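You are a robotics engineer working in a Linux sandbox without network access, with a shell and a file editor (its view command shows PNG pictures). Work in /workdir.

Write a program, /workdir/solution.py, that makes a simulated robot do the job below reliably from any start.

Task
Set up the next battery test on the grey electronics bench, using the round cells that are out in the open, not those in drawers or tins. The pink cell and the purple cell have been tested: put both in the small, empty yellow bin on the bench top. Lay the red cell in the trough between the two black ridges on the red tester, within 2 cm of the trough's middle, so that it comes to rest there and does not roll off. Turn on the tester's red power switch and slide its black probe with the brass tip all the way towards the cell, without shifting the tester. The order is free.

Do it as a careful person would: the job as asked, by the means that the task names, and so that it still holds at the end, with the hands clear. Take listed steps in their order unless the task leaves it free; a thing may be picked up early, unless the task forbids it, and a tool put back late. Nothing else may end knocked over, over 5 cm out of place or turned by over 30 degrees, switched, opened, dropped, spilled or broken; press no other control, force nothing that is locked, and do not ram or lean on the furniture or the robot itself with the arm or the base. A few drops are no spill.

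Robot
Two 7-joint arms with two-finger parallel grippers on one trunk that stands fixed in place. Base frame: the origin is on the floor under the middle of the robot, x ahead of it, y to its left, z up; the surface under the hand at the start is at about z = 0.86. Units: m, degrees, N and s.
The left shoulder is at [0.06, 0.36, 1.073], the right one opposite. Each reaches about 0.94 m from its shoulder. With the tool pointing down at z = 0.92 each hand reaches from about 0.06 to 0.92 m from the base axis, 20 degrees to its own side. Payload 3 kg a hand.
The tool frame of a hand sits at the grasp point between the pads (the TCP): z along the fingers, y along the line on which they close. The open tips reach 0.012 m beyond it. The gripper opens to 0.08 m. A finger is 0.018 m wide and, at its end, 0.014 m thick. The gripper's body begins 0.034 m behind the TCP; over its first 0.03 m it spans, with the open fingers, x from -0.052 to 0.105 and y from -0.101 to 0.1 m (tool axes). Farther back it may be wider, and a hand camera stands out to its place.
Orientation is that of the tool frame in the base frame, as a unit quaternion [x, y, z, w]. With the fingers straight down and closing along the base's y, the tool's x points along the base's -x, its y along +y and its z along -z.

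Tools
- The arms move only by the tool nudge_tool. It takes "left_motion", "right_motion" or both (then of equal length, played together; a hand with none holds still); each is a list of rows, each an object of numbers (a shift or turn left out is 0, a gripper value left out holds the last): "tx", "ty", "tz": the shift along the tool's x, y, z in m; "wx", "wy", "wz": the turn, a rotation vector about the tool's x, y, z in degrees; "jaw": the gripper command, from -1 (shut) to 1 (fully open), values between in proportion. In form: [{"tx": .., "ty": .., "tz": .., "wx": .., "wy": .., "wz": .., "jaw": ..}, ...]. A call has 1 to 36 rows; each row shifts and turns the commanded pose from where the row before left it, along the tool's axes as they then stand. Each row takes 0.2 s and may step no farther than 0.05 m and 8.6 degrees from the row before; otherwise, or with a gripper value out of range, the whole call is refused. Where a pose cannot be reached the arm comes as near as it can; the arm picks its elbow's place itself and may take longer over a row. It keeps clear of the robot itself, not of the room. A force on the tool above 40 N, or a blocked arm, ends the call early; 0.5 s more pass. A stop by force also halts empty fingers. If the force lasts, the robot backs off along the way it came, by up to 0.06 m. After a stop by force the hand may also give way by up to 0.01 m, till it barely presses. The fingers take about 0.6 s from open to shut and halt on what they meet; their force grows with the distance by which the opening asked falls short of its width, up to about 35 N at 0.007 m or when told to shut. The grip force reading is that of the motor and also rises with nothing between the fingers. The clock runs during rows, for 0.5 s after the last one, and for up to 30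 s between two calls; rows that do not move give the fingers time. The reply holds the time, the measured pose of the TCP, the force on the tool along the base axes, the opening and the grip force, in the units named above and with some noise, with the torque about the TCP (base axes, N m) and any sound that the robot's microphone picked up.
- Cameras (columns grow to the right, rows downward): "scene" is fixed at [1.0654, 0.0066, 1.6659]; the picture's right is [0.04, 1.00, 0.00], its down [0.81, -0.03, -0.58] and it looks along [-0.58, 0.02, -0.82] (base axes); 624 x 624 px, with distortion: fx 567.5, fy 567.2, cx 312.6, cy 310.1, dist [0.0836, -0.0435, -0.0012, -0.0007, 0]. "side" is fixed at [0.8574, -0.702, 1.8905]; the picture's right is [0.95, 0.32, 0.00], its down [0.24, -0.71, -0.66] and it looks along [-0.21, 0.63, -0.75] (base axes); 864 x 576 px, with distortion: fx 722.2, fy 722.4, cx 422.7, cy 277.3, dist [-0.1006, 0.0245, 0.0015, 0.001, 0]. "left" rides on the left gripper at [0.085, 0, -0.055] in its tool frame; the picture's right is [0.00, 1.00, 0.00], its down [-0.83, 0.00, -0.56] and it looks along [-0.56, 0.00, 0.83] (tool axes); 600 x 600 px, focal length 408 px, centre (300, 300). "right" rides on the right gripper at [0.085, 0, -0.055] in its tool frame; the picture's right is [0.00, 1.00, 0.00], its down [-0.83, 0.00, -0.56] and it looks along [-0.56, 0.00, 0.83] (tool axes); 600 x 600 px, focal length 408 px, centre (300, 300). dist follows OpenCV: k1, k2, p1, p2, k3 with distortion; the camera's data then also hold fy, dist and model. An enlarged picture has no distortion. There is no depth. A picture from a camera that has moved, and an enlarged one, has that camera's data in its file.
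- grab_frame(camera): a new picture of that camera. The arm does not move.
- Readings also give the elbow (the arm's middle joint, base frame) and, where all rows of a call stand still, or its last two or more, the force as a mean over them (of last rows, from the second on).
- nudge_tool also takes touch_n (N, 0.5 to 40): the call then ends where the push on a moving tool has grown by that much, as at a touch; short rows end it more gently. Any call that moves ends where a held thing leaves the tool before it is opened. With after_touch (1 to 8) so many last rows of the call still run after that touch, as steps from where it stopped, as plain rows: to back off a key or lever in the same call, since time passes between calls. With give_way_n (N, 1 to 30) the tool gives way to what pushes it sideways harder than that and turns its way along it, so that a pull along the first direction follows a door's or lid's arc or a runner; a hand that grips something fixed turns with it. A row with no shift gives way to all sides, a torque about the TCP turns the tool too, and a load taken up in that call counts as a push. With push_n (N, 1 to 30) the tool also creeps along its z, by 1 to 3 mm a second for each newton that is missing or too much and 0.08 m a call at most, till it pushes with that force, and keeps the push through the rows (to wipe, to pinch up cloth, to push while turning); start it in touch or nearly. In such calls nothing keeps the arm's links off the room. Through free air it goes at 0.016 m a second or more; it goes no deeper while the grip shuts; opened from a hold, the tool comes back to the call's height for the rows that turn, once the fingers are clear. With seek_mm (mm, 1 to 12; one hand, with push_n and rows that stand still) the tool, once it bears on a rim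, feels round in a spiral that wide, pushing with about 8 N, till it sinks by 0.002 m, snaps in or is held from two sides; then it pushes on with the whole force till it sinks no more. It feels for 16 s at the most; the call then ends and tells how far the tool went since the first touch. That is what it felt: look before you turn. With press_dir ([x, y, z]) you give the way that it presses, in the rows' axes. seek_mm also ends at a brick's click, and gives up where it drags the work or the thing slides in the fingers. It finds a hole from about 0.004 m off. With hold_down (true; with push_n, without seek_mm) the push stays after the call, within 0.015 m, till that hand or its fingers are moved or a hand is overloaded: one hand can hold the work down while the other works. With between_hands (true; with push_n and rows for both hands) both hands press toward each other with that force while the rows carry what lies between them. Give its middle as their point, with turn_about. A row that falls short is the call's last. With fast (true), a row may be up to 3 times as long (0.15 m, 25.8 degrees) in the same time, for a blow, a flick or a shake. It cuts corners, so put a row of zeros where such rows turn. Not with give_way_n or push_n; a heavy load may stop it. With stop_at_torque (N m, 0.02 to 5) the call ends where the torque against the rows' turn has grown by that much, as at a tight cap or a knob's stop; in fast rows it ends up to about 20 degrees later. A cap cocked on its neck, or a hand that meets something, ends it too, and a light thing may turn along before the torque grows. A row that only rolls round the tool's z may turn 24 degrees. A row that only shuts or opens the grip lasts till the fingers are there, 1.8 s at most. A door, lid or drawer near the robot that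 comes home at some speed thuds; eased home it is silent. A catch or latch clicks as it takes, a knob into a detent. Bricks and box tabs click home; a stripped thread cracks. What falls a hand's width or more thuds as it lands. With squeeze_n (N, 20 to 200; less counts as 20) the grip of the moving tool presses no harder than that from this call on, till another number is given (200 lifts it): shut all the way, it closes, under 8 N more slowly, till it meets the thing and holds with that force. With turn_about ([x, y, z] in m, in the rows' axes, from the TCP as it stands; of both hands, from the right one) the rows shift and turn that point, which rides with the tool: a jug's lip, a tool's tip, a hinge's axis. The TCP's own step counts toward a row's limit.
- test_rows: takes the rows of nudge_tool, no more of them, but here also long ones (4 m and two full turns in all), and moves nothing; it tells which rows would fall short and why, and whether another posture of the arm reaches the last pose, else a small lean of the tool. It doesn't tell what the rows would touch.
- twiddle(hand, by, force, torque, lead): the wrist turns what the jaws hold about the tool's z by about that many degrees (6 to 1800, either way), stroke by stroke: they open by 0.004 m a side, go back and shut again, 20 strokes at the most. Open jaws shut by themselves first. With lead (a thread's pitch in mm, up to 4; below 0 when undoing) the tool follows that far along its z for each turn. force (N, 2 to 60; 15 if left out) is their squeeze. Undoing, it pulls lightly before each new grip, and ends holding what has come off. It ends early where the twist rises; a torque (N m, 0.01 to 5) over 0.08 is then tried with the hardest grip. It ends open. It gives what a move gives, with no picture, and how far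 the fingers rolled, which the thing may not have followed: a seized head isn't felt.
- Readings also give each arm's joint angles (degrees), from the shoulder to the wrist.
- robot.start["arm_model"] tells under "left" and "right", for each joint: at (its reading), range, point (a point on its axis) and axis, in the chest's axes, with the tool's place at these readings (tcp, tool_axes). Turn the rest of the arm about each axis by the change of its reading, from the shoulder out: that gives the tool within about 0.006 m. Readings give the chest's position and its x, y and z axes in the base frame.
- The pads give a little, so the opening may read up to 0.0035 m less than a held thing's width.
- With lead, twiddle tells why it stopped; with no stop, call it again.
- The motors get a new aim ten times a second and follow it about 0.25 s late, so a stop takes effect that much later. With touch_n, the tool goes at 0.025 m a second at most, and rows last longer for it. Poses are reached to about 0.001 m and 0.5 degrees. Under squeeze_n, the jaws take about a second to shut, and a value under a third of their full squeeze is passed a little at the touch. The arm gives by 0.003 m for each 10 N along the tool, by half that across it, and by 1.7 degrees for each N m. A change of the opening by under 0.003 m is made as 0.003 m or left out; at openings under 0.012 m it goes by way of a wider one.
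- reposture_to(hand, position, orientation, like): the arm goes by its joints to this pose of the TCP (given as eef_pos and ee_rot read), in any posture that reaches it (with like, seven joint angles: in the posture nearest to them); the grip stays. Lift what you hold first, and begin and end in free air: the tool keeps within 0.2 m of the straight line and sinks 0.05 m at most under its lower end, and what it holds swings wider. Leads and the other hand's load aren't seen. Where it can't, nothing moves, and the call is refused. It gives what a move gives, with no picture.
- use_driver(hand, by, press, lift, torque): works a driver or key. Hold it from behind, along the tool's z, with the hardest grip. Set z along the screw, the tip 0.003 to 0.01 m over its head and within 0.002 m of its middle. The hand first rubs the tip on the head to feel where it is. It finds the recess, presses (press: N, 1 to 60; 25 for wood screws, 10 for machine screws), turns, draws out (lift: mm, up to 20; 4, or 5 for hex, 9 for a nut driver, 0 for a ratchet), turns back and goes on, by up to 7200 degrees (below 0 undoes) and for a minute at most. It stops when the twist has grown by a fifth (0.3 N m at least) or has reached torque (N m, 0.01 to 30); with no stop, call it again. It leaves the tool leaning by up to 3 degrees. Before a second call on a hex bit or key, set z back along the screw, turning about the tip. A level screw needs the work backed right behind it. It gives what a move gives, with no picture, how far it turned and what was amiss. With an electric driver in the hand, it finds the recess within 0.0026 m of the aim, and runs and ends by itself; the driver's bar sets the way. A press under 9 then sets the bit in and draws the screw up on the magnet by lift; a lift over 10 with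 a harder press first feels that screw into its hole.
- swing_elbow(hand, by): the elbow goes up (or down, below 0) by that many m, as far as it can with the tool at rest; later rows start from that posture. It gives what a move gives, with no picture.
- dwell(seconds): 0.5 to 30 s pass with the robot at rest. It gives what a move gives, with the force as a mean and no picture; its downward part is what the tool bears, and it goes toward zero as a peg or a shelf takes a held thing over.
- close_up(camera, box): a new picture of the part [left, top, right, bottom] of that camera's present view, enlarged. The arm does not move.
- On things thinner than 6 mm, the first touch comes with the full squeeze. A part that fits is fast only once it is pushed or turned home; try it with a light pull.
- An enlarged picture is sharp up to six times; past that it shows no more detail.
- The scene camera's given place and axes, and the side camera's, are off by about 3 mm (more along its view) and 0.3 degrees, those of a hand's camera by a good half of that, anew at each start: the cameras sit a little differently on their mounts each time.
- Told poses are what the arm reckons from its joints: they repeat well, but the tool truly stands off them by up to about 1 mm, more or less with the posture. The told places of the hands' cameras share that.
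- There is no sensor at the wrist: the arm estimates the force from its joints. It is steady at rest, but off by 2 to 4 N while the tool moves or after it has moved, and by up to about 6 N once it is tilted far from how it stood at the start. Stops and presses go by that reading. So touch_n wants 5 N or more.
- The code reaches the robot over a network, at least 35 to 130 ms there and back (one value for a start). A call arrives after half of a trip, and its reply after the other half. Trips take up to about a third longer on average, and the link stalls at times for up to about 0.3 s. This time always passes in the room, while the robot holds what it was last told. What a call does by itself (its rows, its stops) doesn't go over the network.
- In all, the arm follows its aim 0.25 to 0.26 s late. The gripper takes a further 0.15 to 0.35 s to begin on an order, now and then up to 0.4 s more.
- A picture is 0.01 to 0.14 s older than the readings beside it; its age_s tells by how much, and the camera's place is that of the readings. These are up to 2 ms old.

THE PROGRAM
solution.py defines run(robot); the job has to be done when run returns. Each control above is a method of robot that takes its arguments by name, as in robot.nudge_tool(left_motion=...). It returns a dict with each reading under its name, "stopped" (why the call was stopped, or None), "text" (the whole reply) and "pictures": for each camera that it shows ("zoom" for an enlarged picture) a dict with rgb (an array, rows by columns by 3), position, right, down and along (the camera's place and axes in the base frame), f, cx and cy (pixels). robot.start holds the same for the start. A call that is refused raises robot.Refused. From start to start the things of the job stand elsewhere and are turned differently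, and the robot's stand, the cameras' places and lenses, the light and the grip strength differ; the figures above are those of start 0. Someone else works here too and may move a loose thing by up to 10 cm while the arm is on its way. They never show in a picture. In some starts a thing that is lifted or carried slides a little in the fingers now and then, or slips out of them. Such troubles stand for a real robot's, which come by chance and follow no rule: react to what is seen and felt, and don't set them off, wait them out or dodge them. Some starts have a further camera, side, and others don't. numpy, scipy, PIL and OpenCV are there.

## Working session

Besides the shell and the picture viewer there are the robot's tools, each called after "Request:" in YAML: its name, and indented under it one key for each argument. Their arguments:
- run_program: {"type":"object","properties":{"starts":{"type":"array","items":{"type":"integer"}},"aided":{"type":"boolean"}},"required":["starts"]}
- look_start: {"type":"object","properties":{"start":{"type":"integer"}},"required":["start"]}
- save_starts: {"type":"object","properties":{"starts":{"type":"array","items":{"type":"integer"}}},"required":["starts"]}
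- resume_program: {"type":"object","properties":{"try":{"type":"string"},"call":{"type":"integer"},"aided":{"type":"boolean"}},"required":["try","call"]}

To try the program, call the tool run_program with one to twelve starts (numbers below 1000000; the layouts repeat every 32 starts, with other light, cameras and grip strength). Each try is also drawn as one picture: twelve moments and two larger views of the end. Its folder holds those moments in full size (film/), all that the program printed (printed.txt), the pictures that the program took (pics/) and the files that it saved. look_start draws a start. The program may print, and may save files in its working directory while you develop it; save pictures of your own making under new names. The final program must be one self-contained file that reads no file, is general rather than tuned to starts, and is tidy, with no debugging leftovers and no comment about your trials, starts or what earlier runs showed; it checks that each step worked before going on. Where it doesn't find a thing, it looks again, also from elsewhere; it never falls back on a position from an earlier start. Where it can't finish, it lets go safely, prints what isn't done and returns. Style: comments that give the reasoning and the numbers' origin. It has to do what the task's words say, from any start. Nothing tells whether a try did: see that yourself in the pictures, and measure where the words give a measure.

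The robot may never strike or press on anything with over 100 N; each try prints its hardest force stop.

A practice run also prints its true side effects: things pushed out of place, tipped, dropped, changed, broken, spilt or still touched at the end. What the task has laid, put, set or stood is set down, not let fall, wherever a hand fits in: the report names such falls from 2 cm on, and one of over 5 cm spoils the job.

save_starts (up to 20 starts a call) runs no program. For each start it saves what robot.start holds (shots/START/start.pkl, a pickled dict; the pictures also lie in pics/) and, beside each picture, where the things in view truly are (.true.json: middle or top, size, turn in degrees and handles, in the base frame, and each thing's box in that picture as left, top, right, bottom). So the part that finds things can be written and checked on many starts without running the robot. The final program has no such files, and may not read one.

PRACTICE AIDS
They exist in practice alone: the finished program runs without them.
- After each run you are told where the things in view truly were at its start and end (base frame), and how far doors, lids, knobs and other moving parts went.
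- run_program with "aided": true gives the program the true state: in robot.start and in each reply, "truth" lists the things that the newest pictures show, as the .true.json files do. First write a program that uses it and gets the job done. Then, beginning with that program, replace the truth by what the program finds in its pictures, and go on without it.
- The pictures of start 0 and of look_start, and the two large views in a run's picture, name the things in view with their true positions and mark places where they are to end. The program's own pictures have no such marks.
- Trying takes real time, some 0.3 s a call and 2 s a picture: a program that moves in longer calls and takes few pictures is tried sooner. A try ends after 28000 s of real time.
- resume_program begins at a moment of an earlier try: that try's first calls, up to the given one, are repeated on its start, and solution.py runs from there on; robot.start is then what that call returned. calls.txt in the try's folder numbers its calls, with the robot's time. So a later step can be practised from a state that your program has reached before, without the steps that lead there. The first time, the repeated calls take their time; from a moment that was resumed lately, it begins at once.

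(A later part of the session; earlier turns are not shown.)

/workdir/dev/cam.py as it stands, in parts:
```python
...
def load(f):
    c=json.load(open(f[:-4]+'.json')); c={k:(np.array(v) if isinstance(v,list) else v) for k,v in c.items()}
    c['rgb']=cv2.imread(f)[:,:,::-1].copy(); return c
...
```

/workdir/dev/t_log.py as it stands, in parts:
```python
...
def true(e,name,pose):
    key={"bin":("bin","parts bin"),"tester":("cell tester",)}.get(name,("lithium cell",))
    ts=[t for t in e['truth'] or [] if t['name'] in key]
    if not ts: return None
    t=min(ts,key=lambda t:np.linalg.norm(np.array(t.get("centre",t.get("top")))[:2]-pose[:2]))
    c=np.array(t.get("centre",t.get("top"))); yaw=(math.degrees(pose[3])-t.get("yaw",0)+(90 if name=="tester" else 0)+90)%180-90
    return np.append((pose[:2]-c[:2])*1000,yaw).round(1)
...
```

```bash
cd /workdir && cat src/8_job.py
```

```text
# ---------------------------------------------------------------------- the job
SURVEY_HEIGHT = 0.40                        # of the camera: it shows 0.6 m of bench at 1 mm a pixel
CLOSE_HEIGHT = 0.24                         # the tester then fills half the picture
TOUCH_N = 8                                 # twice the force reading's error in motion
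HOLD_N = 30                                 # the most that push_n gives; the switch takes up to 12 N
MOST_TRIES = 5

# A control is pushed with an edge (tool frame) of the shut fingertips. That comes
# down on a spot 4 mm short of the part, and its stroke leads to the part's end stop.
# The arm gives 1 mm for each 2 to 3 N, so a further press of 10 to 15 N takes the
# part home. The lever then leans away and is pressed down as much as ahead, which
# also holds the tester. Beyond "home" a control counts as done: the lever ends at
# 25 degrees, and the probe meets the cell after 19 mm.
Control = namedtuple("Control", "part edge spot stroke press home")
CONTROLS = {
    "switch": Control(LEVER_SWEEP, (0, -FINGER, TIP_Z), (PIVOT[0] - 0.019, PIVOT[1], DECK + 0.015),
                      (0.024, 0, 0.003), (0.004, 0, -0.009), math.radians(21)),
    "probe": Control(PROBE, (-0.009, 0, 0.009), (PROBE[0], PROBE[1] - PROBE[3] - 0.0055, DECK + 0.024),
                     (0, 0.023, 0), (0, 0.003, 0), 0.0175),
}


class Job:
    def __init__(self, robot):
        self.rig, self.bench = Rig(robot), Bench()
        self.side = "left"                  # the hand at work
        self.held, self.grip = None, None   # the cell in that hand
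        self.parked = set()
        self.blocked = []                   # plans that the hand couldn't carry out
        self.doubted = []                   # places where a close look missed a thing
        self.unset = list(CONTROLS)         # the controls that haven't been seen home
        self.tries = Counter()

    # ---- getting about
    def detour(self, plan):
        """A cost for changing hands or turning one far, which keeps a plan once it is
        begun, and for doing again what was blocked before."""
        cost = 4 * sum(alike(plan, other) for other in self.blocked)
        if plan.side != self.side:
            return math.inf if self.held else cost + 1
        position, axes = self.rig.aims[plan.side]
        angle = angle_between(axes, plan.axes)
        return cost + 0.15 * angle + min(3 * angle, 0.3) + min(30 * math.dist(position[:2], plan.position[:2]), 0.2)

    def park(self, side):
        if side not in self.parked:
            plan = Plan(side, PARKING * (1, SIDES[side], 1), attitude(leaning(0), math.pi), None, None)
            self.rig.travel(plan, self.bench.z + HOVER)
            self.parked.add(side)

    def travel(self, plan, alone=True):
        if alone:
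            self.park("left" if plan.side == "right" else "right")
        self.side = plan.side
        self.parked.discard(plan.side)
        self.rig.travel(plan, self.bench.z + HOVER, None if self.held else plan.opening)

    def approach(self, target, plan_of, without=()):
        """Hover over a plan's pose, and plan anew from what is seen there till the plan stands."""
        last = None
        for _ in range(5):
            relief = Relief(self.bench, without)
            plan = plan_of(relief)
            if plan is None:
                raise Trouble("the hand doesn't fit in")
            hover = relief.hover(plan)
            self.travel(hover)
            if last and alike(hover, last):
                return plan
            view = self.look()
            seen = self.bench.update(view, set(THINGS) - {self.held})
            if target in THINGS and target not in seen:
                self.confirm(view, target)
            last = hover
        raise Trouble(f"the {title(target)} doesn't stay where it is")

    def lower(self, plan):
        """Come down from the hover, slowly enough to stop at a touch."""
        if math.dist(self.rig.pose(plan.side)[0][:2], plan.position[:2]) < 0.01:
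            self.rig.follow(plan.side, self.rig.line(plan.side, plan.position, plan.axes, 0.005), touch_n=TOUCH_N)
        # A touch on the last millimetres is that of the bench, or of a cell with its bed.
        if math.dist(self.rig.pose(plan.side)[0], plan.position) > 0.004:
            self.blocked.append(plan)
            raise Trouble(f"the hand didn't get down: {self.rig.readings['stopped'] or 'out of reach'}")

    # ---- looking
    def get_bearings(self):
        """Calibrate the hands' cameras, take the first pictures' word for where to look,
        and check the bench's height."""
        pictures = self.rig.robot.start["pictures"]
        for side in SIDES:
            self.rig.calibrate(side, pictures[side])
        self.bench.things = self.glance(THINGS, pictures)
        view = self.look_down(self.bench.things.get("tester", MIDDLE), CLOSE_HEIGHT)
        if view is not None:
            self.bench.check_height(view)

    def glance(self, names, pictures):
        """Rough poses of things in the pictures of any cameras."""
        rough, seen = Bench(self.bench.z, self.bench.things), set()
        for camera, picture in pictures.items():
            if set(names) - seen:
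                seen |= rough.update(self.rig.look(camera, picture), set(names) - seen, share=0.6)
        return {name: pose for name, pose in rough.things.items() if name in seen}

    def look(self):
        """What the working hand's camera sees of the bench; a held cell's grip is measured anew."""
        view, (position, axes) = self.rig.view(self.side), self.rig.pose(self.side)
        if self.held:
            self.check_hold()
            self.grip = measure_grip(view, position, axes, self.grip)
            view = view.behind(position + cell_points(self.grip) @ axes.T)
        return self.rig.past_fingers(self.side, view)

    def look_down(self, spot, height):
        plan = plan_view(np.array([spot[0], spot[1], self.bench.z]), height, self.held, self.detour)
        if plan is None:
            return None
        self.travel(plan)
        return self.look()

    def lookouts(self, missing):
        """Spots to look down on, one after the other, while the set of missing things dwindles."""
        things = self.bench.things
        places = [things[name][:2] for name in missing if name in things] or [MIDDLE]
        middle = (np.min(places, 0) + np.max(places, 0)) / 2
        yield middle
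        yield from (things[name] for name in THINGS if name in missing and name in things)
        if "bin" in things:
            yield things["bin"]     # from aside, its walls hide a part of its floor
        fixed = {camera: None for camera in self.rig.robot.start["pictures"] if camera not in SIDES}
        yield from self.glance(missing, fixed).values()
        for offset in ((0, 0.25), (0, -0.25), (0.18, 0.1), (0.18, -0.1), (-0.15, 0)):
            yield middle + offset

    def survey(self):
        """Find things afresh from above, each of them wholly in view, and forget those that aren't.

        A cell in the hand blocks half of the view: then only its goal is looked for."""
        missing, views = {GOALS[self.held]} if self.held else set(THINGS), []
        for spot in self.lookouts(missing):
            view = self.look_down(spot, SURVEY_HEIGHT)
            if view is not None:
                views.append(view)
                missing -= self.bench.update(view, missing)
            if not missing:
                break
        for name in missing:
            self.bench.things.pop(name, None)
        if not self.held:
            self.bench.chart_clutter(views)

    def confirm(self, view, name):
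        """Check that a thing is still in its place. Where a survey has found it
        again after such a doubt, it is the view that is poor."""
        place = self.bench.things[name][:2]
        if not (self.bench.confirms(view, name) or any(math.dist(place, other) < 0.004 for other in self.doubted)):
            self.doubted.append(place)
            raise Trouble(f"the {title(name)} isn't where it was")

    def require(self, *names):
        for name in names:
            if name not in self.bench.things:
                raise Trouble(f"the {title(name)} wasn't found")

    # ---- moving a cell
    def holding(self):
        # The pads give by about 1 mm, and by 3.5 at the most.
        return abs(self.rig.opening(self.side) - self.grip.width + 0.001) < 0.005

    def check_hold(self):
        if not self.holding():
            raise Trouble("the cell has slipped out of the hand")

    def pick(self, name):
        self.require(name)
        plan = self.approach(name, lambda relief: plan_pick(self.bench, relief, name, self.detour), without=[name])
        self.lower(plan)
        self.rig.set_jaw(plan.side, 0)
        self.grip = plan.grip
        if not self.holding():
            self.rig.set_jaw(plan.side, plan.opening)
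            self.blocked.append(plan)
            raise Trouble("the fingers didn't shut on the cell")
        self.held = name
        del self.bench.things[name]

    def place(self, goal):
        plan = self.approach(goal, lambda relief: plan_place(self.bench, relief, goal, self.side, self.grip,
                                                             self.detour)[1])
        self.lower(plan)
        self.check_hold()
        self.let_go()

    def let_go(self):
        self.rig.set_jaw(self.side, self.grip.width + LETTING_GO)
        self.held = None
        # Along the fingers first, as a tilted one may still be under the cell's flank.
        self.rig.shift(self.side, -0.012 * self.rig.aims[self.side][1][:, 2])

    def move_cell(self, name):
        self.require(GOALS[name])
        if not self.held:
            self.pick(name)
        # From a grip that doesn't suit its goal, the cell is laid in the open to be taken anew.
        suits = plan_place(self.bench, Relief(self.bench), GOALS[name], self.side, self.grip)[1]
        self.place(GOALS[name] if suits else "bench")

    # ---- the tester's controls
    def inspect_tester(self):
        """See from close above where the tester stands and which controls aren't home."""
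        view = self.look_down(self.bench.things["tester"], CLOSE_HEIGHT)
        if view is None or "tester" not in self.bench.update(view, THINGS):
            raise Trouble("the tester isn't where it was")
        settings = read_controls(view, self.bench.things["tester"])
        self.unset = [name for name, control in CONTROLS.items() if settings[name] < control.home]

    def plan_push(self, name):
        control = CONTROLS[name]
        return plan_touch(self.bench, "right", (20, 14, 26), [(0, control.spot, 0, control.edge)], [control.part])

    def push(self, name):
        plan, hover = self.plan_push(name)
        self.travel(hover, alone=False)
        self.lower(plan)
        turn = turn_z(self.bench.things["tester"][3])
        # A control that fell short before is stiff: further tries press half as hard again.
        stroke, press = turn @ CONTROLS[name].stroke, turn @ CONTROLS[name].press * (1.5 if self.tries[name] else 1)
        self.tries[name] += 1
        if self.rig.shift("right", stroke, 0.002):
            self.rig.shift("right", press, 0.002)
        self.rig.shift("right", -press - 0.004 * unit(stroke))

    def work_controls(self):
        self.require("tester")
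        self.inspect_tester()
        if not self.bench.in_place("red"):
            raise Trouble("the probe would bar the trough to the red cell")
        if not self.unset:
            return
        # The right hand watches from over the switch while the left one takes hold.
        self.travel(self.plan_push("switch")[1])
        plan, hover = plan_hold(self.bench)
        self.travel(hover, alone=False)
        self.confirm(self.rig.look("right"), "tester")
        self.lower(plan._replace(position=plan.position + 0.002 * UP))
        try:
            # Pressing straight down, the outstretched arm also shoves ahead with a third of that
            # force, the same way as the switch is pushed. Aimed a little back, it pulls by some 4 N.
            press = unit((-0.25, -0.1, -1)) @ plan.axes
            self.rig.nudge("left", [{"tx": 0.0}] * 8, push_n=HOLD_N, hold_down=True, press_dir=press.tolist())
            if self.rig.readings["left_ft_force"][2] < HOLD_N / 2:
                raise Trouble("the left hand doesn't bear on the tester")
            self.confirm(self.rig.past_fingers("left", self.rig.look("right")), "tester")
            for name in self.unset:
                self.push(name)
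        finally:
            self.rig.rise("right", self.bench.z + HOVER)
            # To press, the left hand was sent some 25 mm into the tester.
            self.rig.shift("left", 0.06 * UP, 0.015)
            self.rig.on_aim("left")
        self.inspect_tester()

    # ---- all of it
    def undone(self):
        return [name for name in CELLS if not self.bench.in_place(name)] + ["controls"] * bool(self.unset)

    def next_step(self):
        """A held cell comes first and the controls after the red cell; a step that failed waits for the others."""
        steps = [self.held] if self.held else self.undone()
        ready = [step for step in steps if step != "controls" or "red" not in steps]
        return min((step for step in ready if self.tries[step] < MOST_TRIES),
                   key=lambda step: self.tries[step], default=None)

    def attempt(self, action, *args):
        """Do something; returns whether that went without trouble."""
        try:
            action(*args)
            return True
        except (Trouble, self.rig.robot.Refused) as trouble:
            print(f"{' '.join((action.__name__.replace('_', ' '),) + args)}: {trouble}")
            for side in SIDES:
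                self.rig.on_aim(side)
            if self.held and not self.holding():
                self.held = None
            return False

    def work(self):
        """Each step is checked by the survey after it, which also shows what has been moved meanwhile."""
        self.attempt(self.get_bearings)
        while any(self.attempt(self.survey) for _ in range(3)):
            step = self.next_step()
            if step is None:
                return
            self.tries[step] += 1
            if step == "controls":
                self.attempt(self.work_controls)
            else:
                self.attempt(self.move_cell, step)

    def set_down(self):
        """The last resort for a held cell: straight down till it touches."""
        self.rig.shift(self.side, (self.bench.z - self.rig.pose(self.side)[0][2]) * UP, 0.005, touch_n=TOUCH_N)
        self.let_go()

    def finish(self):
        if self.held and not self.attempt(self.place, "bench") and self.held:
            self.attempt(self.set_down)
        for side in SIDES:
            self.attempt(self.park, side)
        undone = [title(name) for name in CELLS if not self.bench.in_place(name)] + self.unset
        print("Not done: " + ", ".join(undone) if undone else "The test is set up.")


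def run(robot):
    job = Job(robot)
    job.work()
    job.finish()
```

```bash
cd /workdir && for s in 23 26 28; do echo "== $s"; ls runs/018_start$s runs/018_start$s/pics | head -80; cat runs/018_start$s/printed.txt; done; cat dev/load.py dev/brief.sh build.sh dev/debug_tail.py; ls dev shots | head -120
```

```text
== 23
runs/018_start23:
calls.txt
film
film.png
pics
printed.txt
solution.py

runs/018_start23/pics:
000_left.json
000_left.png
000_right.json
000_right.png
000_scene.json
000_scene.png
000_side.json
000_side.png
004_left.json
004_left.png
007_left.json
007_left.png
009_left.json
009_left.png
011_left.json
011_left.png
012_scene.json
012_scene.png
013_side.json
013_side.png
015_left.json
015_left.png
018_left.json
018_left.png
020_left.json
020_left.png
023_left.json
023_left.png
026_left.json
026_left.png
029_left.json
029_left.png
031_left.json
031_left.png
033_left.json
033_left.png
034_scene.json
034_scene.png
035_side.json
035_side.png
037_left.json
037_left.png
039_left.json
039_left.png
042_left.json
042_left.png
045_left.json
045_left.png
048_left.json
048_left.png
055_left.json
055_left.png
065_left.json
065_left.png
067_left.json
067_left.png
069_left.json
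069_left.png
070_scene.json
070_scene.png
071_side.json
071_side.png
073_left.json
073_left.png
075_left.json
075_left.png
078_left.json
078_left.png
080_left.json
080_left.png
083_left.json
move cell pink: the pink cell isn't where it was
work controls: the right hand doesn't fit in at the tester
move cell pink: the pink cell wasn't found
work controls: the right hand doesn't fit in at the tester
move cell pink: the hand doesn't fit in
work controls: the right hand doesn't fit in at the tester
move cell pink: the pink cell wasn't found
work controls: the right hand doesn't fit in at the tester
move cell pink: the hand doesn't fit in
work controls: the right hand doesn't fit in at the tester
Not done: pink cell, switch, probe
== 26
runs/018_start26:
calls.txt
film
film.png
pics
printed.txt
solution.py

runs/018_start26/pics:
000_left.json
000_left.png
000_right.json
000_right.png
000_scene.json
000_scene.png
000_side.json
000_side.png
004_right.json
004_right.png
006_right.json
006_right.png
009_right.json
009_right.png
012_right.json
012_right.png
020_right.json
020_right.png
029_right.json
029_right.png
031_right.json
031_right.png
040_right.json
040_right.png
049_right.json
049_right.png
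051_right.json
051_right.png
059_right.json
059_right.png
069_right.json
069_right.png
072_right.json
072_right.png
076_right.json
076_right.png
078_right.json
078_right.png
082_right.json
082_right.png
086_right.json
086_right.png
090_right.json
090_right.png
092_right.json
092_right.png
096_right.json
096_right.png
098_right.json
098_right.png
102_right.json
102_right.png
work controls: the left hand doesn't fit in at the tester
work controls: the left hand doesn't fit in at the tester
work controls: the left hand doesn't fit in at the tester
work controls: the left hand doesn't fit in at the tester
work controls: the left hand doesn't fit in at the tester
Not done: switch, probe
== 28
runs/018_start28:
calls.txt
film
film.png
pics
printed.txt
solution.py

runs/018_start28/pics:
000_left.json
000_left.png
000_right.json
000_right.png
000_scene.json
000_scene.png
000_side.json
000_side.png
004_left.json
004_left.png
006_left.json
006_left.png
009_left.json
009_left.png
011_left.json
011_left.png
014_left.json
014_left.png
017_left.json
017_left.png
024_left.json
024_left.png
036_left.json
036_left.png
038_left.json
038_left.png
041_left.json
041_left.png
043_left.json
043_left.png
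046_left.json
046_left.png
048_left.json
048_left.png
051_left.json
051_left.png
053_left.json
053_left.png
056_left.json
056_left.png
058_left.json
058_left.png
move cell pink: the hand doesn't fit in
move cell red: the hand doesn't fit in
move cell pink: the hand doesn't fit in
move cell red: the hand doesn't fit in
move cell pink: the hand doesn't fit in
move cell red: the hand doesn't fit in
move cell pink: the hand doesn't fit in
move cell red: the hand doesn't fit in
move cell pink: the hand doesn't fit in
move cell red: the hand doesn't fit in
Not done: pink cell, red cell, switch, probe
import sys,time,glob; sys.path.insert(0,'/workdir/dev')
exec(''.join(open(f).read() for f in sorted(glob.glob('/workdir/src/*.py'))))
np.set_printoptions(precision=4,suppress=True,linewidth=200)
import pickle
def logs(run):
    L=pickle.load(open(f'/workdir/runs/{run}/log.pkl','rb'))
    for e in L: e['picture']['rgb']=cv2.imdecode(e['picture']['rgb'],1)
    return L
def rig_of(e):
    r=Rig.__new__(Rig); r.readings=e['readings']; r.mounts=e['mounts']; return r
def view_of(e): return rig_of(e).look(e['camera'],e['picture'])
#!/bin/sh
for r in "$@"; do for d in /workdir/runs/$r*; do echo "== ${d##*/}"; grep -E "FAULT|^[a-zA-Z]|CONTROLS|KEPT" $d/printed.txt | cut -c1-110; done; done
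#!/bin/sh
cd /workdir
cat src/*.py > solution.py
[ "$1" = debug ] && cat dev/debug_tail.py >> solution.py
python3 -c "import ast;ast.parse(open('solution.py').read())" && wc -l solution.py


# ======================================================================= debug
import pickle as _pickle, time as _time
np.set_printoptions(precision=4, suppress=True, linewidth=200)
_LOG = []
_STATE = {"truth": [], "n": 0, "t0": _time.time()}


class _Spy:
    def __init__(self, robot):
        self._r, self.start, self.Refused = robot, robot.start, robot.Refused
        self.last = robot.start
        _STATE["truth"] = robot.start.get("truth", [])

    def nudge_tool(self, **k):
        _STATE["n"] += 1
        r = self.last = self._r.nudge_tool(**k)
        side = "left" if "left_motion" in k else "right"
        aim = _STATE["rig"].aims[side]
        e = (np.array(r[side + "_eef_pos"]) - aim[0]) * 1000
        a = math.degrees(angle_between(aim[1], Rotation.from_quat(r[side + "_ee_rot"]).as_matrix()))
        o = {x: y for x, y in k.items() if "motion" not in x and x != "press_dir"}
        print(f"  #{_STATE['n']} t{r['time_s']:.0f} {side[0]} {len(k[side + '_motion'])}r {o or ''} at {aim[0]} e {e.round(1)} {a:.1f}d F{r[side + '_ft_force']} op {r[side + '_opening']} j7 {r[side + '_joint angles'][6]}", r["stopped"] or "")
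        return r

    def grab_frame(self, **k):
        _STATE["n"] += 1
        r = self._r.grab_frame(**k)
        if "truth" in r:
            _STATE["truth"] = r["truth"]
        import inspect
        why = "/".join(f.function for f in inspect.stack()[2:6] if not f.function.startswith("_") and f.function != "<module>")
        print(f"  #{_STATE['n']} picture {k['camera']} {why} real {_time.time() - _STATE['t0']:.0f}s")
        job = _STATE["job"]
        pic = dict(r["pictures"][k["camera"]])
        pic["rgb"] = cv2.imencode(".png", np.asarray(pic["rgb"], np.uint8))[1]
        _LOG.append(dict(n=_STATE["n"], why=why, camera=k["camera"], picture=pic, truth=r.get("truth"),
                         readings={x: y for x, y in self.last.items() if x.startswith(("left", "right"))},
                         mounts=dict(job.rig.mounts), things=dict(job.bench.things),
                         held=job.held and (job.held, tuple(job.grip))))
        return r


def _true(name, pose):
    key = {"bin": "bin", "tester": "cell tester"}.get(name, "lithium cell")
    ts = [t for t in _STATE["truth"] if t["name"] in (key, "parts bin" if name == "bin" else key)]
    if not ts:
        return ""
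    t = min(ts, key=lambda t: np.linalg.norm(np.array(t.get("centre", t.get("top")))[:2] - pose[:2]))
    c = np.array(t.get("centre", t.get("top")))
    yaw = (math.degrees(pose[3]) - t.get("yaw", 0) + (90 if name == "tester" else 0) + 90) % 180 - 90
    return f"err {((pose[:3] - c) * 1000)[:3 if name in CELLS else 2].round(1)} {yaw:.1f}d"


_update = Bench.update
def _update_spy(self, view, names, *a, **k):
    seen = _update(self, view, names, *a, **k)
    for name in THINGS:
        if name in seen:
            f = self.refine(view, name, self.things[name])
            print(f"     {name} {self.things[name][:3]} {math.degrees(self.things[name][3]):.0f} q{f.quality:.2f} s{f.seen:.2f} {_true(name, self.things[name])}")
    return seen
Bench.update = _update_spy


def _show(plan):
    z = plan.axes[:, 2]
    g = plan.grip and f"grip {plan.grip.centre * 1000} lean {math.degrees(math.asin(plan.grip.axis[2])):.0f} w {plan.grip.width}"
    return f"{plan.side} {plan.position} z {z.round(2)} x {plan.axes[:, 0].round(2)} op {plan.opening:.3f} {g} posture {np.round(posture(*plan[:3]), 3)}"


_lower = Job.lower
def _lower_spy(self, plan):
    print("  LOWER", _show(plan))
    return _lower(self, plan)
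Job.lower = _lower_spy

_measure = measure_grip
def measure_grip(view, p, R, grip):
    g = _measure(view, p, R, grip)
    c = p + R @ g.centre
    ts = [t for t in _STATE["truth"] if t["name"] == "lithium cell"]
    true = ts and ((min((np.array(t["centre"]) for t in ts), key=lambda q: np.linalg.norm(q - c)) - p) @ R * 1000).round(1)
    lean = lambda g: math.degrees(math.asin(g.axis[2]))
    print(f"     in hand {(g.centre * 1000).round(1)} lean {lean(g):.1f} true {true} was {(grip.centre * 1000).round(1)} {lean(grip):.1f}", "KEPT" * (g is grip))
    return g

_confirms = Bench.confirms
def _confirms_spy(self, view, name):
    f = self.refine(view, name, self.things[name])
    print(f"     confirm {name} q{f.quality:.2f} s{f.seen:.2f} d {((f.values - self.things[name])[:2] * 1000).round(1)} {_true(name, self.things[name])}")
    return _confirms(self, view, name)
Bench.confirms = _confirms_spy

_read = read_controls
def read_controls(view, tester):
    r = _read(view, tester)
    print(f"     CONTROLS {math.degrees(r['switch']):.0f} deg {r['probe'] * 1000:.2f} mm")
    return r

_init = Job.__init__
def _init_spy(self, robot):
    _init(self, robot)
    _STATE["job"], _STATE["rig"] = self, self.rig
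Job.__init__ = _init_spy

_trouble = Trouble.__init__
def _trouble_spy(self, *a):
    print("  RAISE", *a)
    _trouble(self, *a)
Trouble.__init__ = _trouble_spy

_run = run
def run(robot):
    try:
        _run(_Spy(robot))
    finally:
        _pickle.dump(_LOG, open("log.pkl", "wb"))
        print(" " * 2600, "calls", _STATE["n"], "real", round(_time.time() - _STATE["t0"]))
dev:
a.png
b.png
base.py
brief.sh
cam.py
debug_tail.py
fault_tail.py
final_candidate1.py
jumps.py
load.py
m.py
m0.png
m12.png
m18.png
m2.py
m6.png
mont.py
resume_tail.py
skew.py
steps.py
steps_tail.py
sub.py
t_awk.py
t_binq.py
t_cal.py
t_cal2.py
t_clut.py
t_clut2.py
t_conf.py
t_conf2.py
t_conf3.py
t_fp.py
t_held.py
t_hold.py
t_inhand2.py
t_inhand_pics.py
t_log.py
t_lowbin.py
t_ov.py
t_over.py
t_pad.py
t_perc.py
t_plan.py
t_q.py
t_q2.py
t_show.py
t_tiles.py
t_white.py
tab.py
truth.py

shots:
0
1
10
11
12
13
14
15
16
17
18
19
2
3
4
5
6
7
8
9
```

View /workdir/runs/018_start23/film.png

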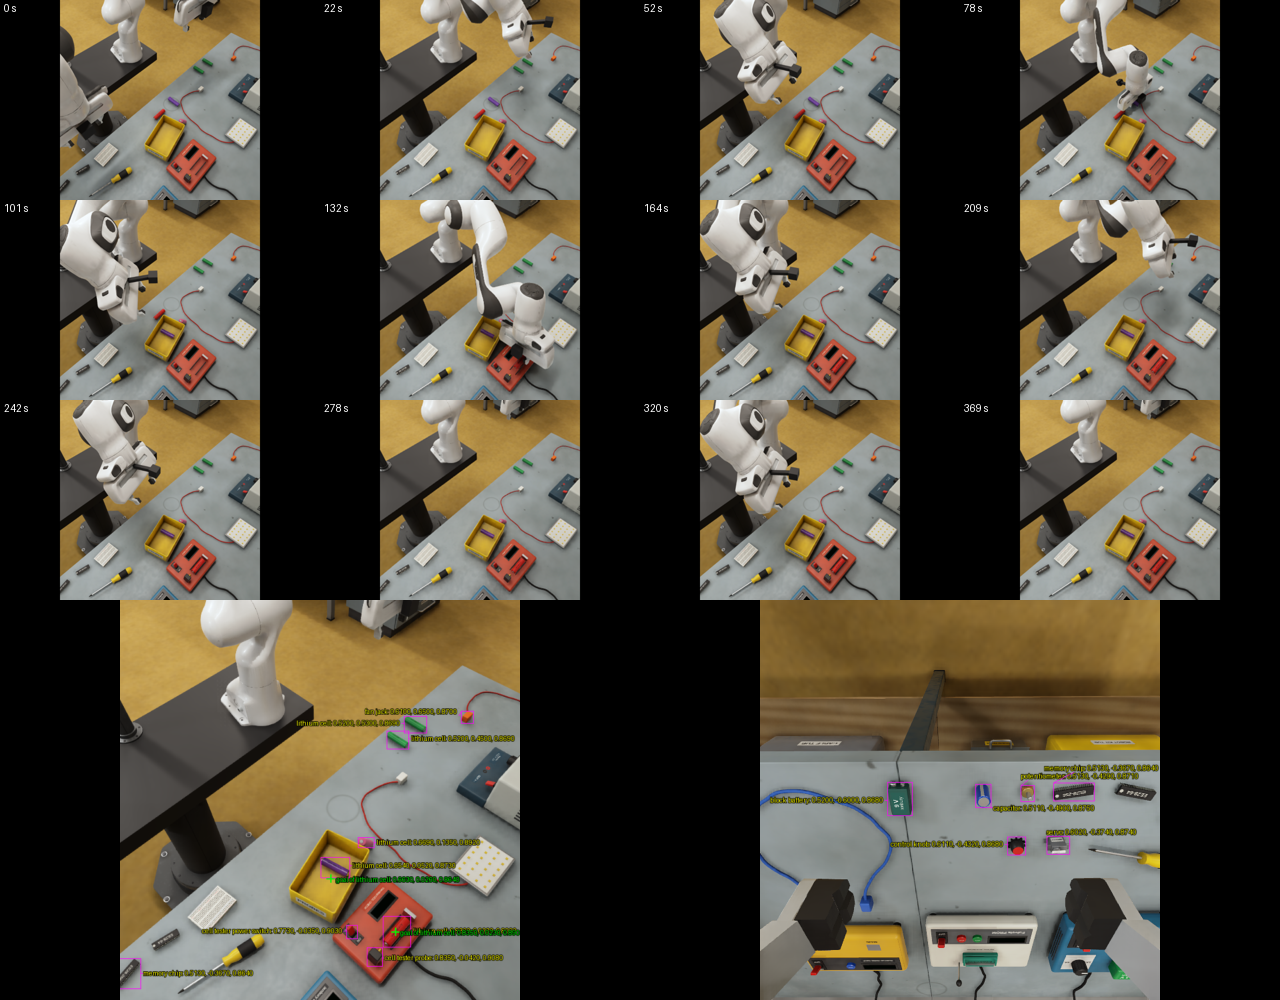

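Request:
save_starts:
  starts: [20,21,22,23,24,25,26,27,28,29,30,31]

```text
shots/20: start.pkl, pics/000_scene.true.json, pics/000_right.true.json, pics/000_left.true.json, pics/000_side.true.json
shots/21: start.pkl, pics/000_scene.true.json, pics/000_right.true.json, pics/000_left.true.json, pics/000_side.true.json
shots/22: start.pkl, pics/000_scene.true.json, pics/000_right.true.json, pics/000_left.true.json, pics/000_side.true.json
shots/23: start.pkl, pics/000_scene.true.json, pics/000_right.true.json, pics/000_left.true.json, pics/000_side.true.json
shots/24: start.pkl, pics/000_scene.true.json, pics/000_right.true.json, pics/000_left.true.json, pics/000_side.true.json
shots/25: start.pkl, pics/000_scene.true.json, pics/000_right.true.json, pics/000_left.true.json, pics/000_side.true.json
shots/26: start.pkl, pics/000_scene.true.json, pics/000_right.true.json, pics/000_left.true.json, pics/000_side.true.json
shots/27: start.pkl, pics/000_scene.true.json, pics/000_right.true.json, pics/000_left.true.json, pics/000_side.true.json
shots/28: start.pkl, pics/000_scene.true.json, pics/000_right.true.json, pics/000_left.true.json, pics/000_side.true.json
shots/29: start.pkl, pics/000_scene.true.json, pics/000_right.true.json, pics/000_left.true.json, pics/000_side.true.json
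shots/30: start.pkl, pics/000_scene.true.json, pics/000_right.true.json, pics/000_left.true.json, pics/000_side.true.json
shots/31: start.pkl, pics/000_scene.true.json, pics/000_right.true.json, pics/000_left.true.json, pics/000_side.true.json
```

```bash
cd /workdir && cat dev/mont.py; python3 - <<'E'
import cv2,numpy as np
fs=['runs/018_start23/pics/006_left.png','runs/018_start23/pics/007_left.png','runs/018_start23/pics/009_left.png','runs/018_start23/pics/011_left.png','runs/018_start23/pics/020_left.png','runs/018_start23/pics/023_left.png','runs/018_start28/pics/006_left.png']
ims=[cv2.imread(f) for f in fs]
ims=[i for i in ims if i is not None]
print(len(ims))
cv2.imwrite('/tmp/a.png',np.vstack([np.hstack(ims[:3]),np.hstack(ims[3:6])]))
E
```

```text
import pickle, numpy as np, cv2
for g in range(0,20,6):
    ims=[]
    for i in range(g,min(g+6,20)):
        s=pickle.load(open(f'shots/{i}/start.pkl','rb'))
        im=s['pictures']['scene']['rgb'].copy()
        cv2.putText(im,str(i),(10,30),0,1,(0,255,0),2)
        ims.append(im)
    print([a.shape for a in ims])
    ims=[cv2.resize(a,(624,624)) for a in ims]
    while len(ims)<6: ims.append(np.zeros_like(ims[0]))
    m=np.vstack([np.hstack(ims[:3]),np.hstack(ims[3:])])
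    cv2.imwrite(f'dev/m{g}.png',m[:,:,::-1])
6[ WARN:0@0.007] global loadsave.cpp:275 findDecoder imread_('runs/018_start23/pics/006_left.png'): can't open/read file: check file path/integrity
```

View /tmp/a.png

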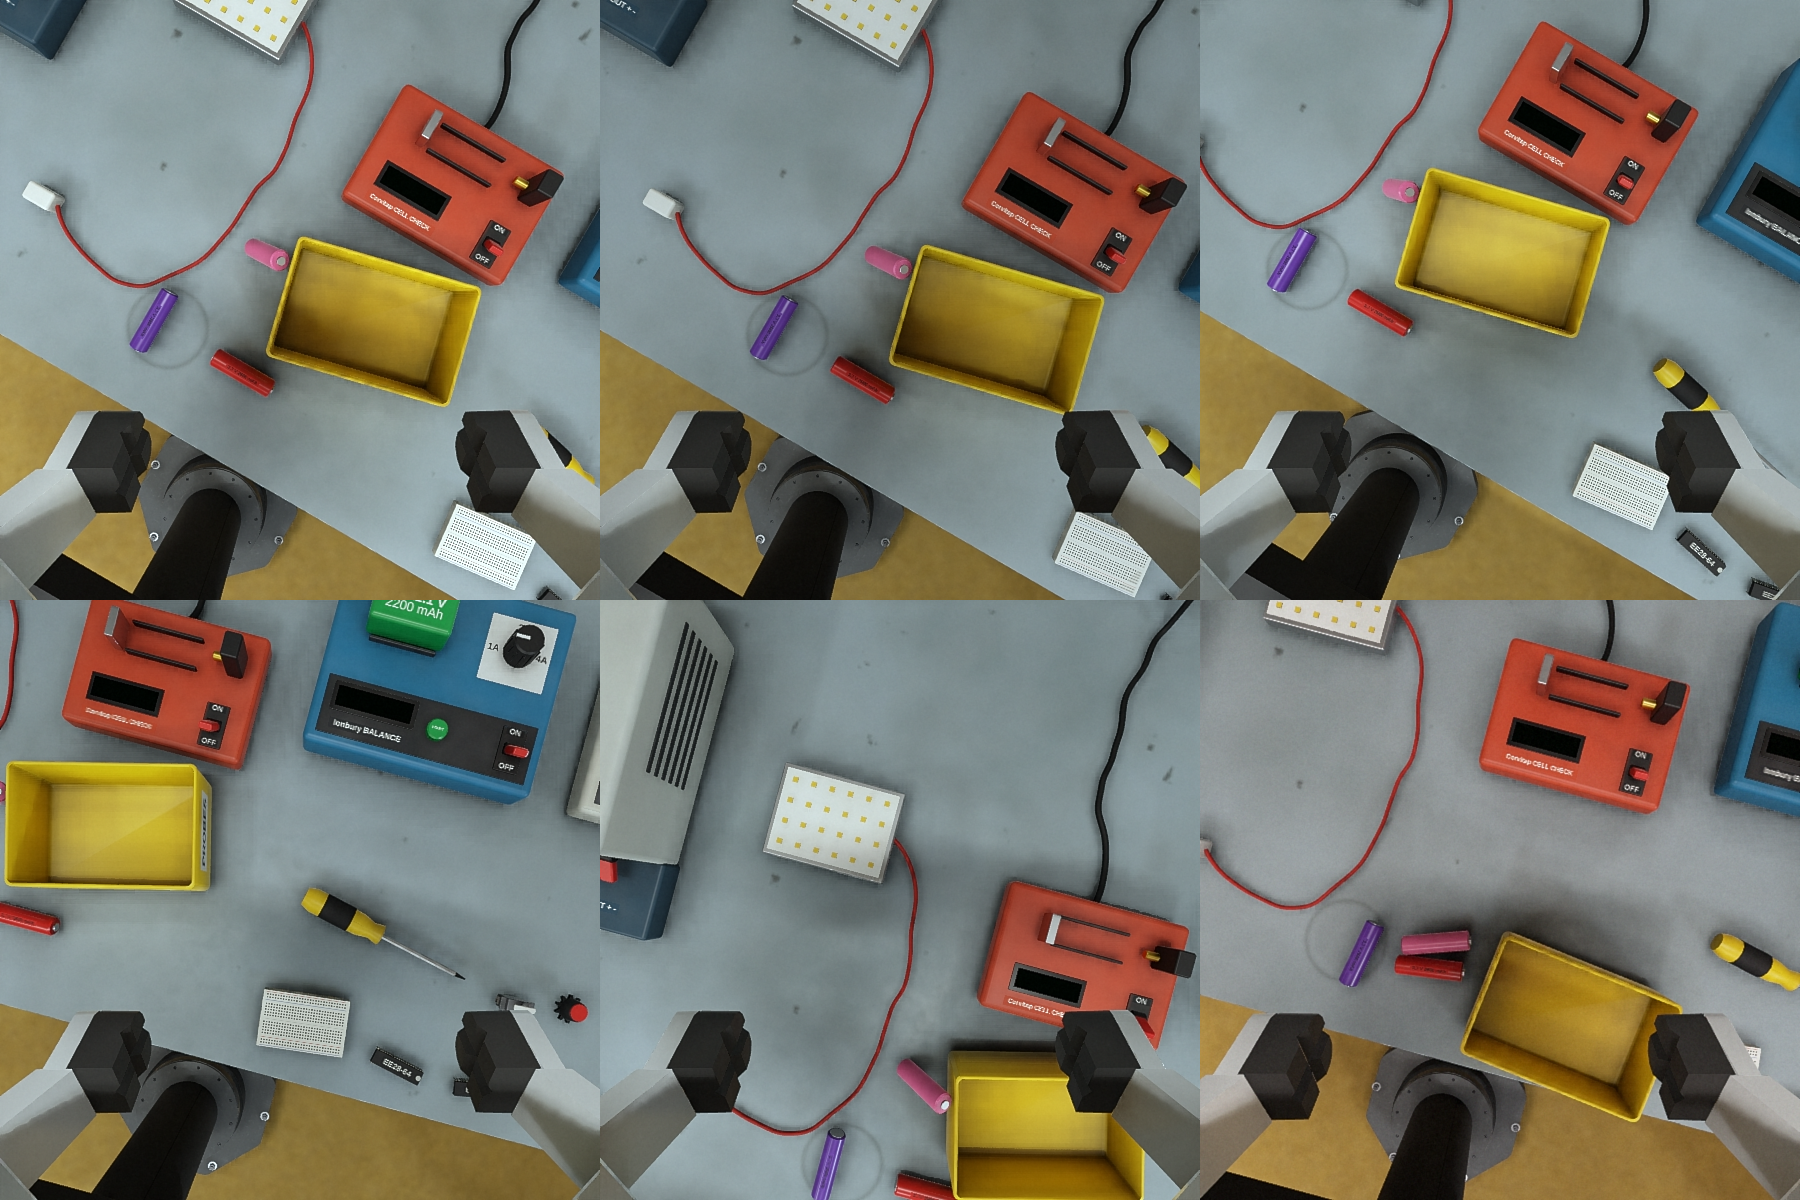

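```bash
cd /workdir && cat dev/truth.py dev/tab.py; python3 - <<'E'
import json,glob
for s in (23,28):
    seen={}
    for f in glob.glob(f'shots/{s}/pics/*.true.json'):
        d=json.load(open(f))
        d=d if isinstance(d,list) else d.get('things',d)
        for t in d:
            c=t.get('centre',t.get('top'))
            seen[(t['name'],tuple(c))]={k:v for k,v in t.items() if k!='box'}
    for k,v in seen.items():
        if 0.45<k[1][0]<1 and abs(k[1][1])<0.3 and k[1][2]>0.85 and k[1][2]<1: print(s,v)
E
```

```text
import pickle, json, glob, numpy as np
def start(i): return pickle.load(open(f'/workdir/shots/{i}/start.pkl','rb'))
def truth(i):
    th={}
    for f in glob.glob(f'/workdir/shots/{i}/pics/*.true.json'):
        for t in json.load(open(f))['things']:
            th[(t['name'],tuple(t.get('centre',t.get('top'))))]=t
    th=list(th.values())
    tr=[t for t in th if t['name']=='tester trough'][0]['top']
    out={'tester':np.array([tr[0]-0.025,tr[1]-0.003,0.0])}
    b=[t for t in th if t['name']=='bin'][0]
    out['bin']=np.array([b['top'][0],b['top'][1],np.radians(b['yaw'])])
    cells=[t for t in th if t['name']=='lithium cell' and t['centre'][1]-tr[1]<0.35]
    red=[t for t in cells if t['yaw']==-90][0]; cells.remove(red)
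    cells.sort(key=lambda t:t['centre'][0])
    for n,t in zip(('red','purple','pink'),[red]+cells): out[n]=np.array([t['centre'][0],t['centre'][1],np.radians(t['yaw'])])
    return out
import pickle, json, glob, sys
for i in range(20):
    s=pickle.load(open(f'shots/{i}/start.pkl','rb'))
    th={}
    for f in glob.glob(f'shots/{i}/pics/*.true.json'):
        for t in json.load(open(f))['things']:
            th[(t['name'],tuple(t.get('centre',t.get('top'))))]=t
    print('---',i,list(s['pictures']), s['left_eef_pos'],s['right_eef_pos'],s['chest position'], s['left_ee_rot'], s['right_ee_rot'])
    for (n,c),t in sorted(th.items()):
        if n in('lithium cell',) and c[1]<0.3 or n in ('parts bin','tester trough') or n.startswith('cell tester'):
            print('  ',n,c,t.get('yaw'),t.get('tilt'),t.get('foot_top_z'),t.get('axis',''),t.get('size',''), t.get('now',''))
23 {'name': 'lithium cell', 'centre': [0.669, 0.135, 0.892], 'size': [0.065, 0.018, 0.018], 'yaw': -91.0, 'tilt': 123, 'foot_top_z': [0.86, 0.924]}
23 {'name': 'bin', 'top': [0.663, 0.026, 0.864], 'size': [0.099, 0.154], 'yaw': 14.0}
23 {'name': 'lithium cell', 'centre': [0.56, 0.2, 0.869], 'size': [0.065, 0.018, 0.018], 'yaw': 180.0, 'tilt': 0, 'foot_top_z': [0.86, 0.878]}
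23 {'name': 'lithium cell', 'centre': [0.56, 0.1, 0.869], 'size': [0.065, 0.018, 0.018], 'yaw': -90.0, 'tilt': 0, 'foot_top_z': [0.86, 0.878]}
23 {'name': 'tester trough', 'top': [0.835, 0.023, 0.89], 'size': [0.08, 0.024], 'yaw': -90.0}
23 {'name': 'cell tester power switch', 'centre': [0.773, -0.035, 0.903], 'handles': [[0.77, -0.035, 0.909]], 'moves': 'turns', 'axis': [0.0, 1.0, 0.0], 'pivot': [0.778, -0.035, 0.892], 'now': -0.0, 'shut_open': [0.0, 50.0]}
23 {'name': 'cell tester probe', 'centre': [0.835, -0.042, 0.908], 'handles': [[0.835, -0.042, 0.916]], 'moves': 'slides', 'axis': [0.0, 1.0, 0.0], 'now': 0.0, 'shut_open': [0.0, 0.02]}
23 {'name': 'breadboard', 'centre': [0.532, -0.185, 0.864], 'size': [0.084, 0.055, 0.009], 'yaw': -83.0, 'tilt': 0, 'foot_top_z': [0.86, 0.869]}
23 {'name': 'screwdriver', 'centre': [0.632, -0.239, 0.871], 'size': [0.173, 0.021, 0.025], 'yaw': -103.0, 'tilt': 30, 'foot_top_z': [0.855, 0.887]}
23 {'name': 'memory chip', 'centre': [0.514, -0.284, 0.864], 'size': [0.051, 0.015, 0.008], 'yaw': -102.0, 'tilt': 0, 'foot_top_z': [0.86, 0.868]}
23 {'name': 'pack charger power switch', 'centre': [0.815, -0.295, 0.914], 'handles': [[0.812, -0.295, 0.921]], 'moves': 'turns', 'axis': [0.0, 1.0, 0.0], 'pivot': [0.82, -0.295, 0.903], 'now': -0.0, 'shut_open': [0.0, 50.0]}
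23 {'name': 'pack charger start button', 'centre': [0.82, -0.228, 0.904], 'handles': [[0.82, -0.228, 0.907]], 'moves': 'slides', 'axis': [0.0, 0.0, -1.0], 'now': -0.0, 'shut_open': [0.0, 0.003]}
28 {'name': 'lithium cell', 'centre': [0.581, 0.05, 0.869], 'size': [0.065, 0.018, 0.018], 'yaw': -71.0, 'tilt': 90, 'foot_top_z': [0.86, 0.878]}
28 {'name': 'bin', 'top': [0.548, -0.082, 0.864], 'size': [0.099, 0.154], 'yaw': -7.0}
28 {'name': 'lithium cell', 'centre': [0.552, 0.117, 0.869], 'size': [0.065, 0.018, 0.018], 'yaw': 170.0, 'tilt': 0, 'foot_top_z': [0.86, 0.878]}
28 {'name': 'lithium cell', 'centre': [0.556, 0.049, 0.869], 'size': [0.065, 0.018, 0.018], 'yaw': -82.0, 'tilt': 0, 'foot_top_z': [0.86, 0.878]}
28 {'name': 'tester trough', 'top': [0.835, -0.027, 0.89], 'size': [0.08, 0.024], 'yaw': -90.0}
28 {'name': 'cell tester power switch', 'centre': [0.773, -0.085, 0.903], 'handles': [[0.77, -0.085, 0.909]], 'moves': 'turns', 'axis': [0.0, 1.0, 0.0], 'pivot': [0.778, -0.085, 0.892], 'now': -0.0, 'shut_open': [0.0, 50.0]}
28 {'name': 'cell tester probe', 'centre': [0.835, -0.092, 0.908], 'handles': [[0.835, -0.092, 0.916]], 'moves': 'slides', 'axis': [0.0, 1.0, 0.0], 'now': 0.0, 'shut_open': [0.0, 0.02]}
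28 {'name': 'breadboard', 'centre': [0.532, -0.235, 0.864], 'size': [0.084, 0.055, 0.009], 'yaw': -83.0, 'tilt': 0, 'foot_top_z': [0.86, 0.869]}
28 {'name': 'parts bin', 'centre': [0.548, -0.082, 0.89], 'size': [0.105, 0.16, 0.06], 'yaw': -7.0, 'tilt': 0, 'foot_top_z': [0.86, 0.92]}
28 {'name': 'screwdriver', 'centre': [0.632, -0.289, 0.871], 'size': [0.173, 0.021, 0.025], 'yaw': -103.0, 'tilt': 30, 'foot_top_z': [0.855, 0.887]}
28 {'name': 'panel lead', 'centre': [0.694, 0.165, 0.863], 'corners': [[0.84, 0.136, 0.862], [0.88, 0.17, 0.867], [0.61, 0.286, 0.869], [0.58, 0.186, 0.862]], 'top_z': 0.869}
```

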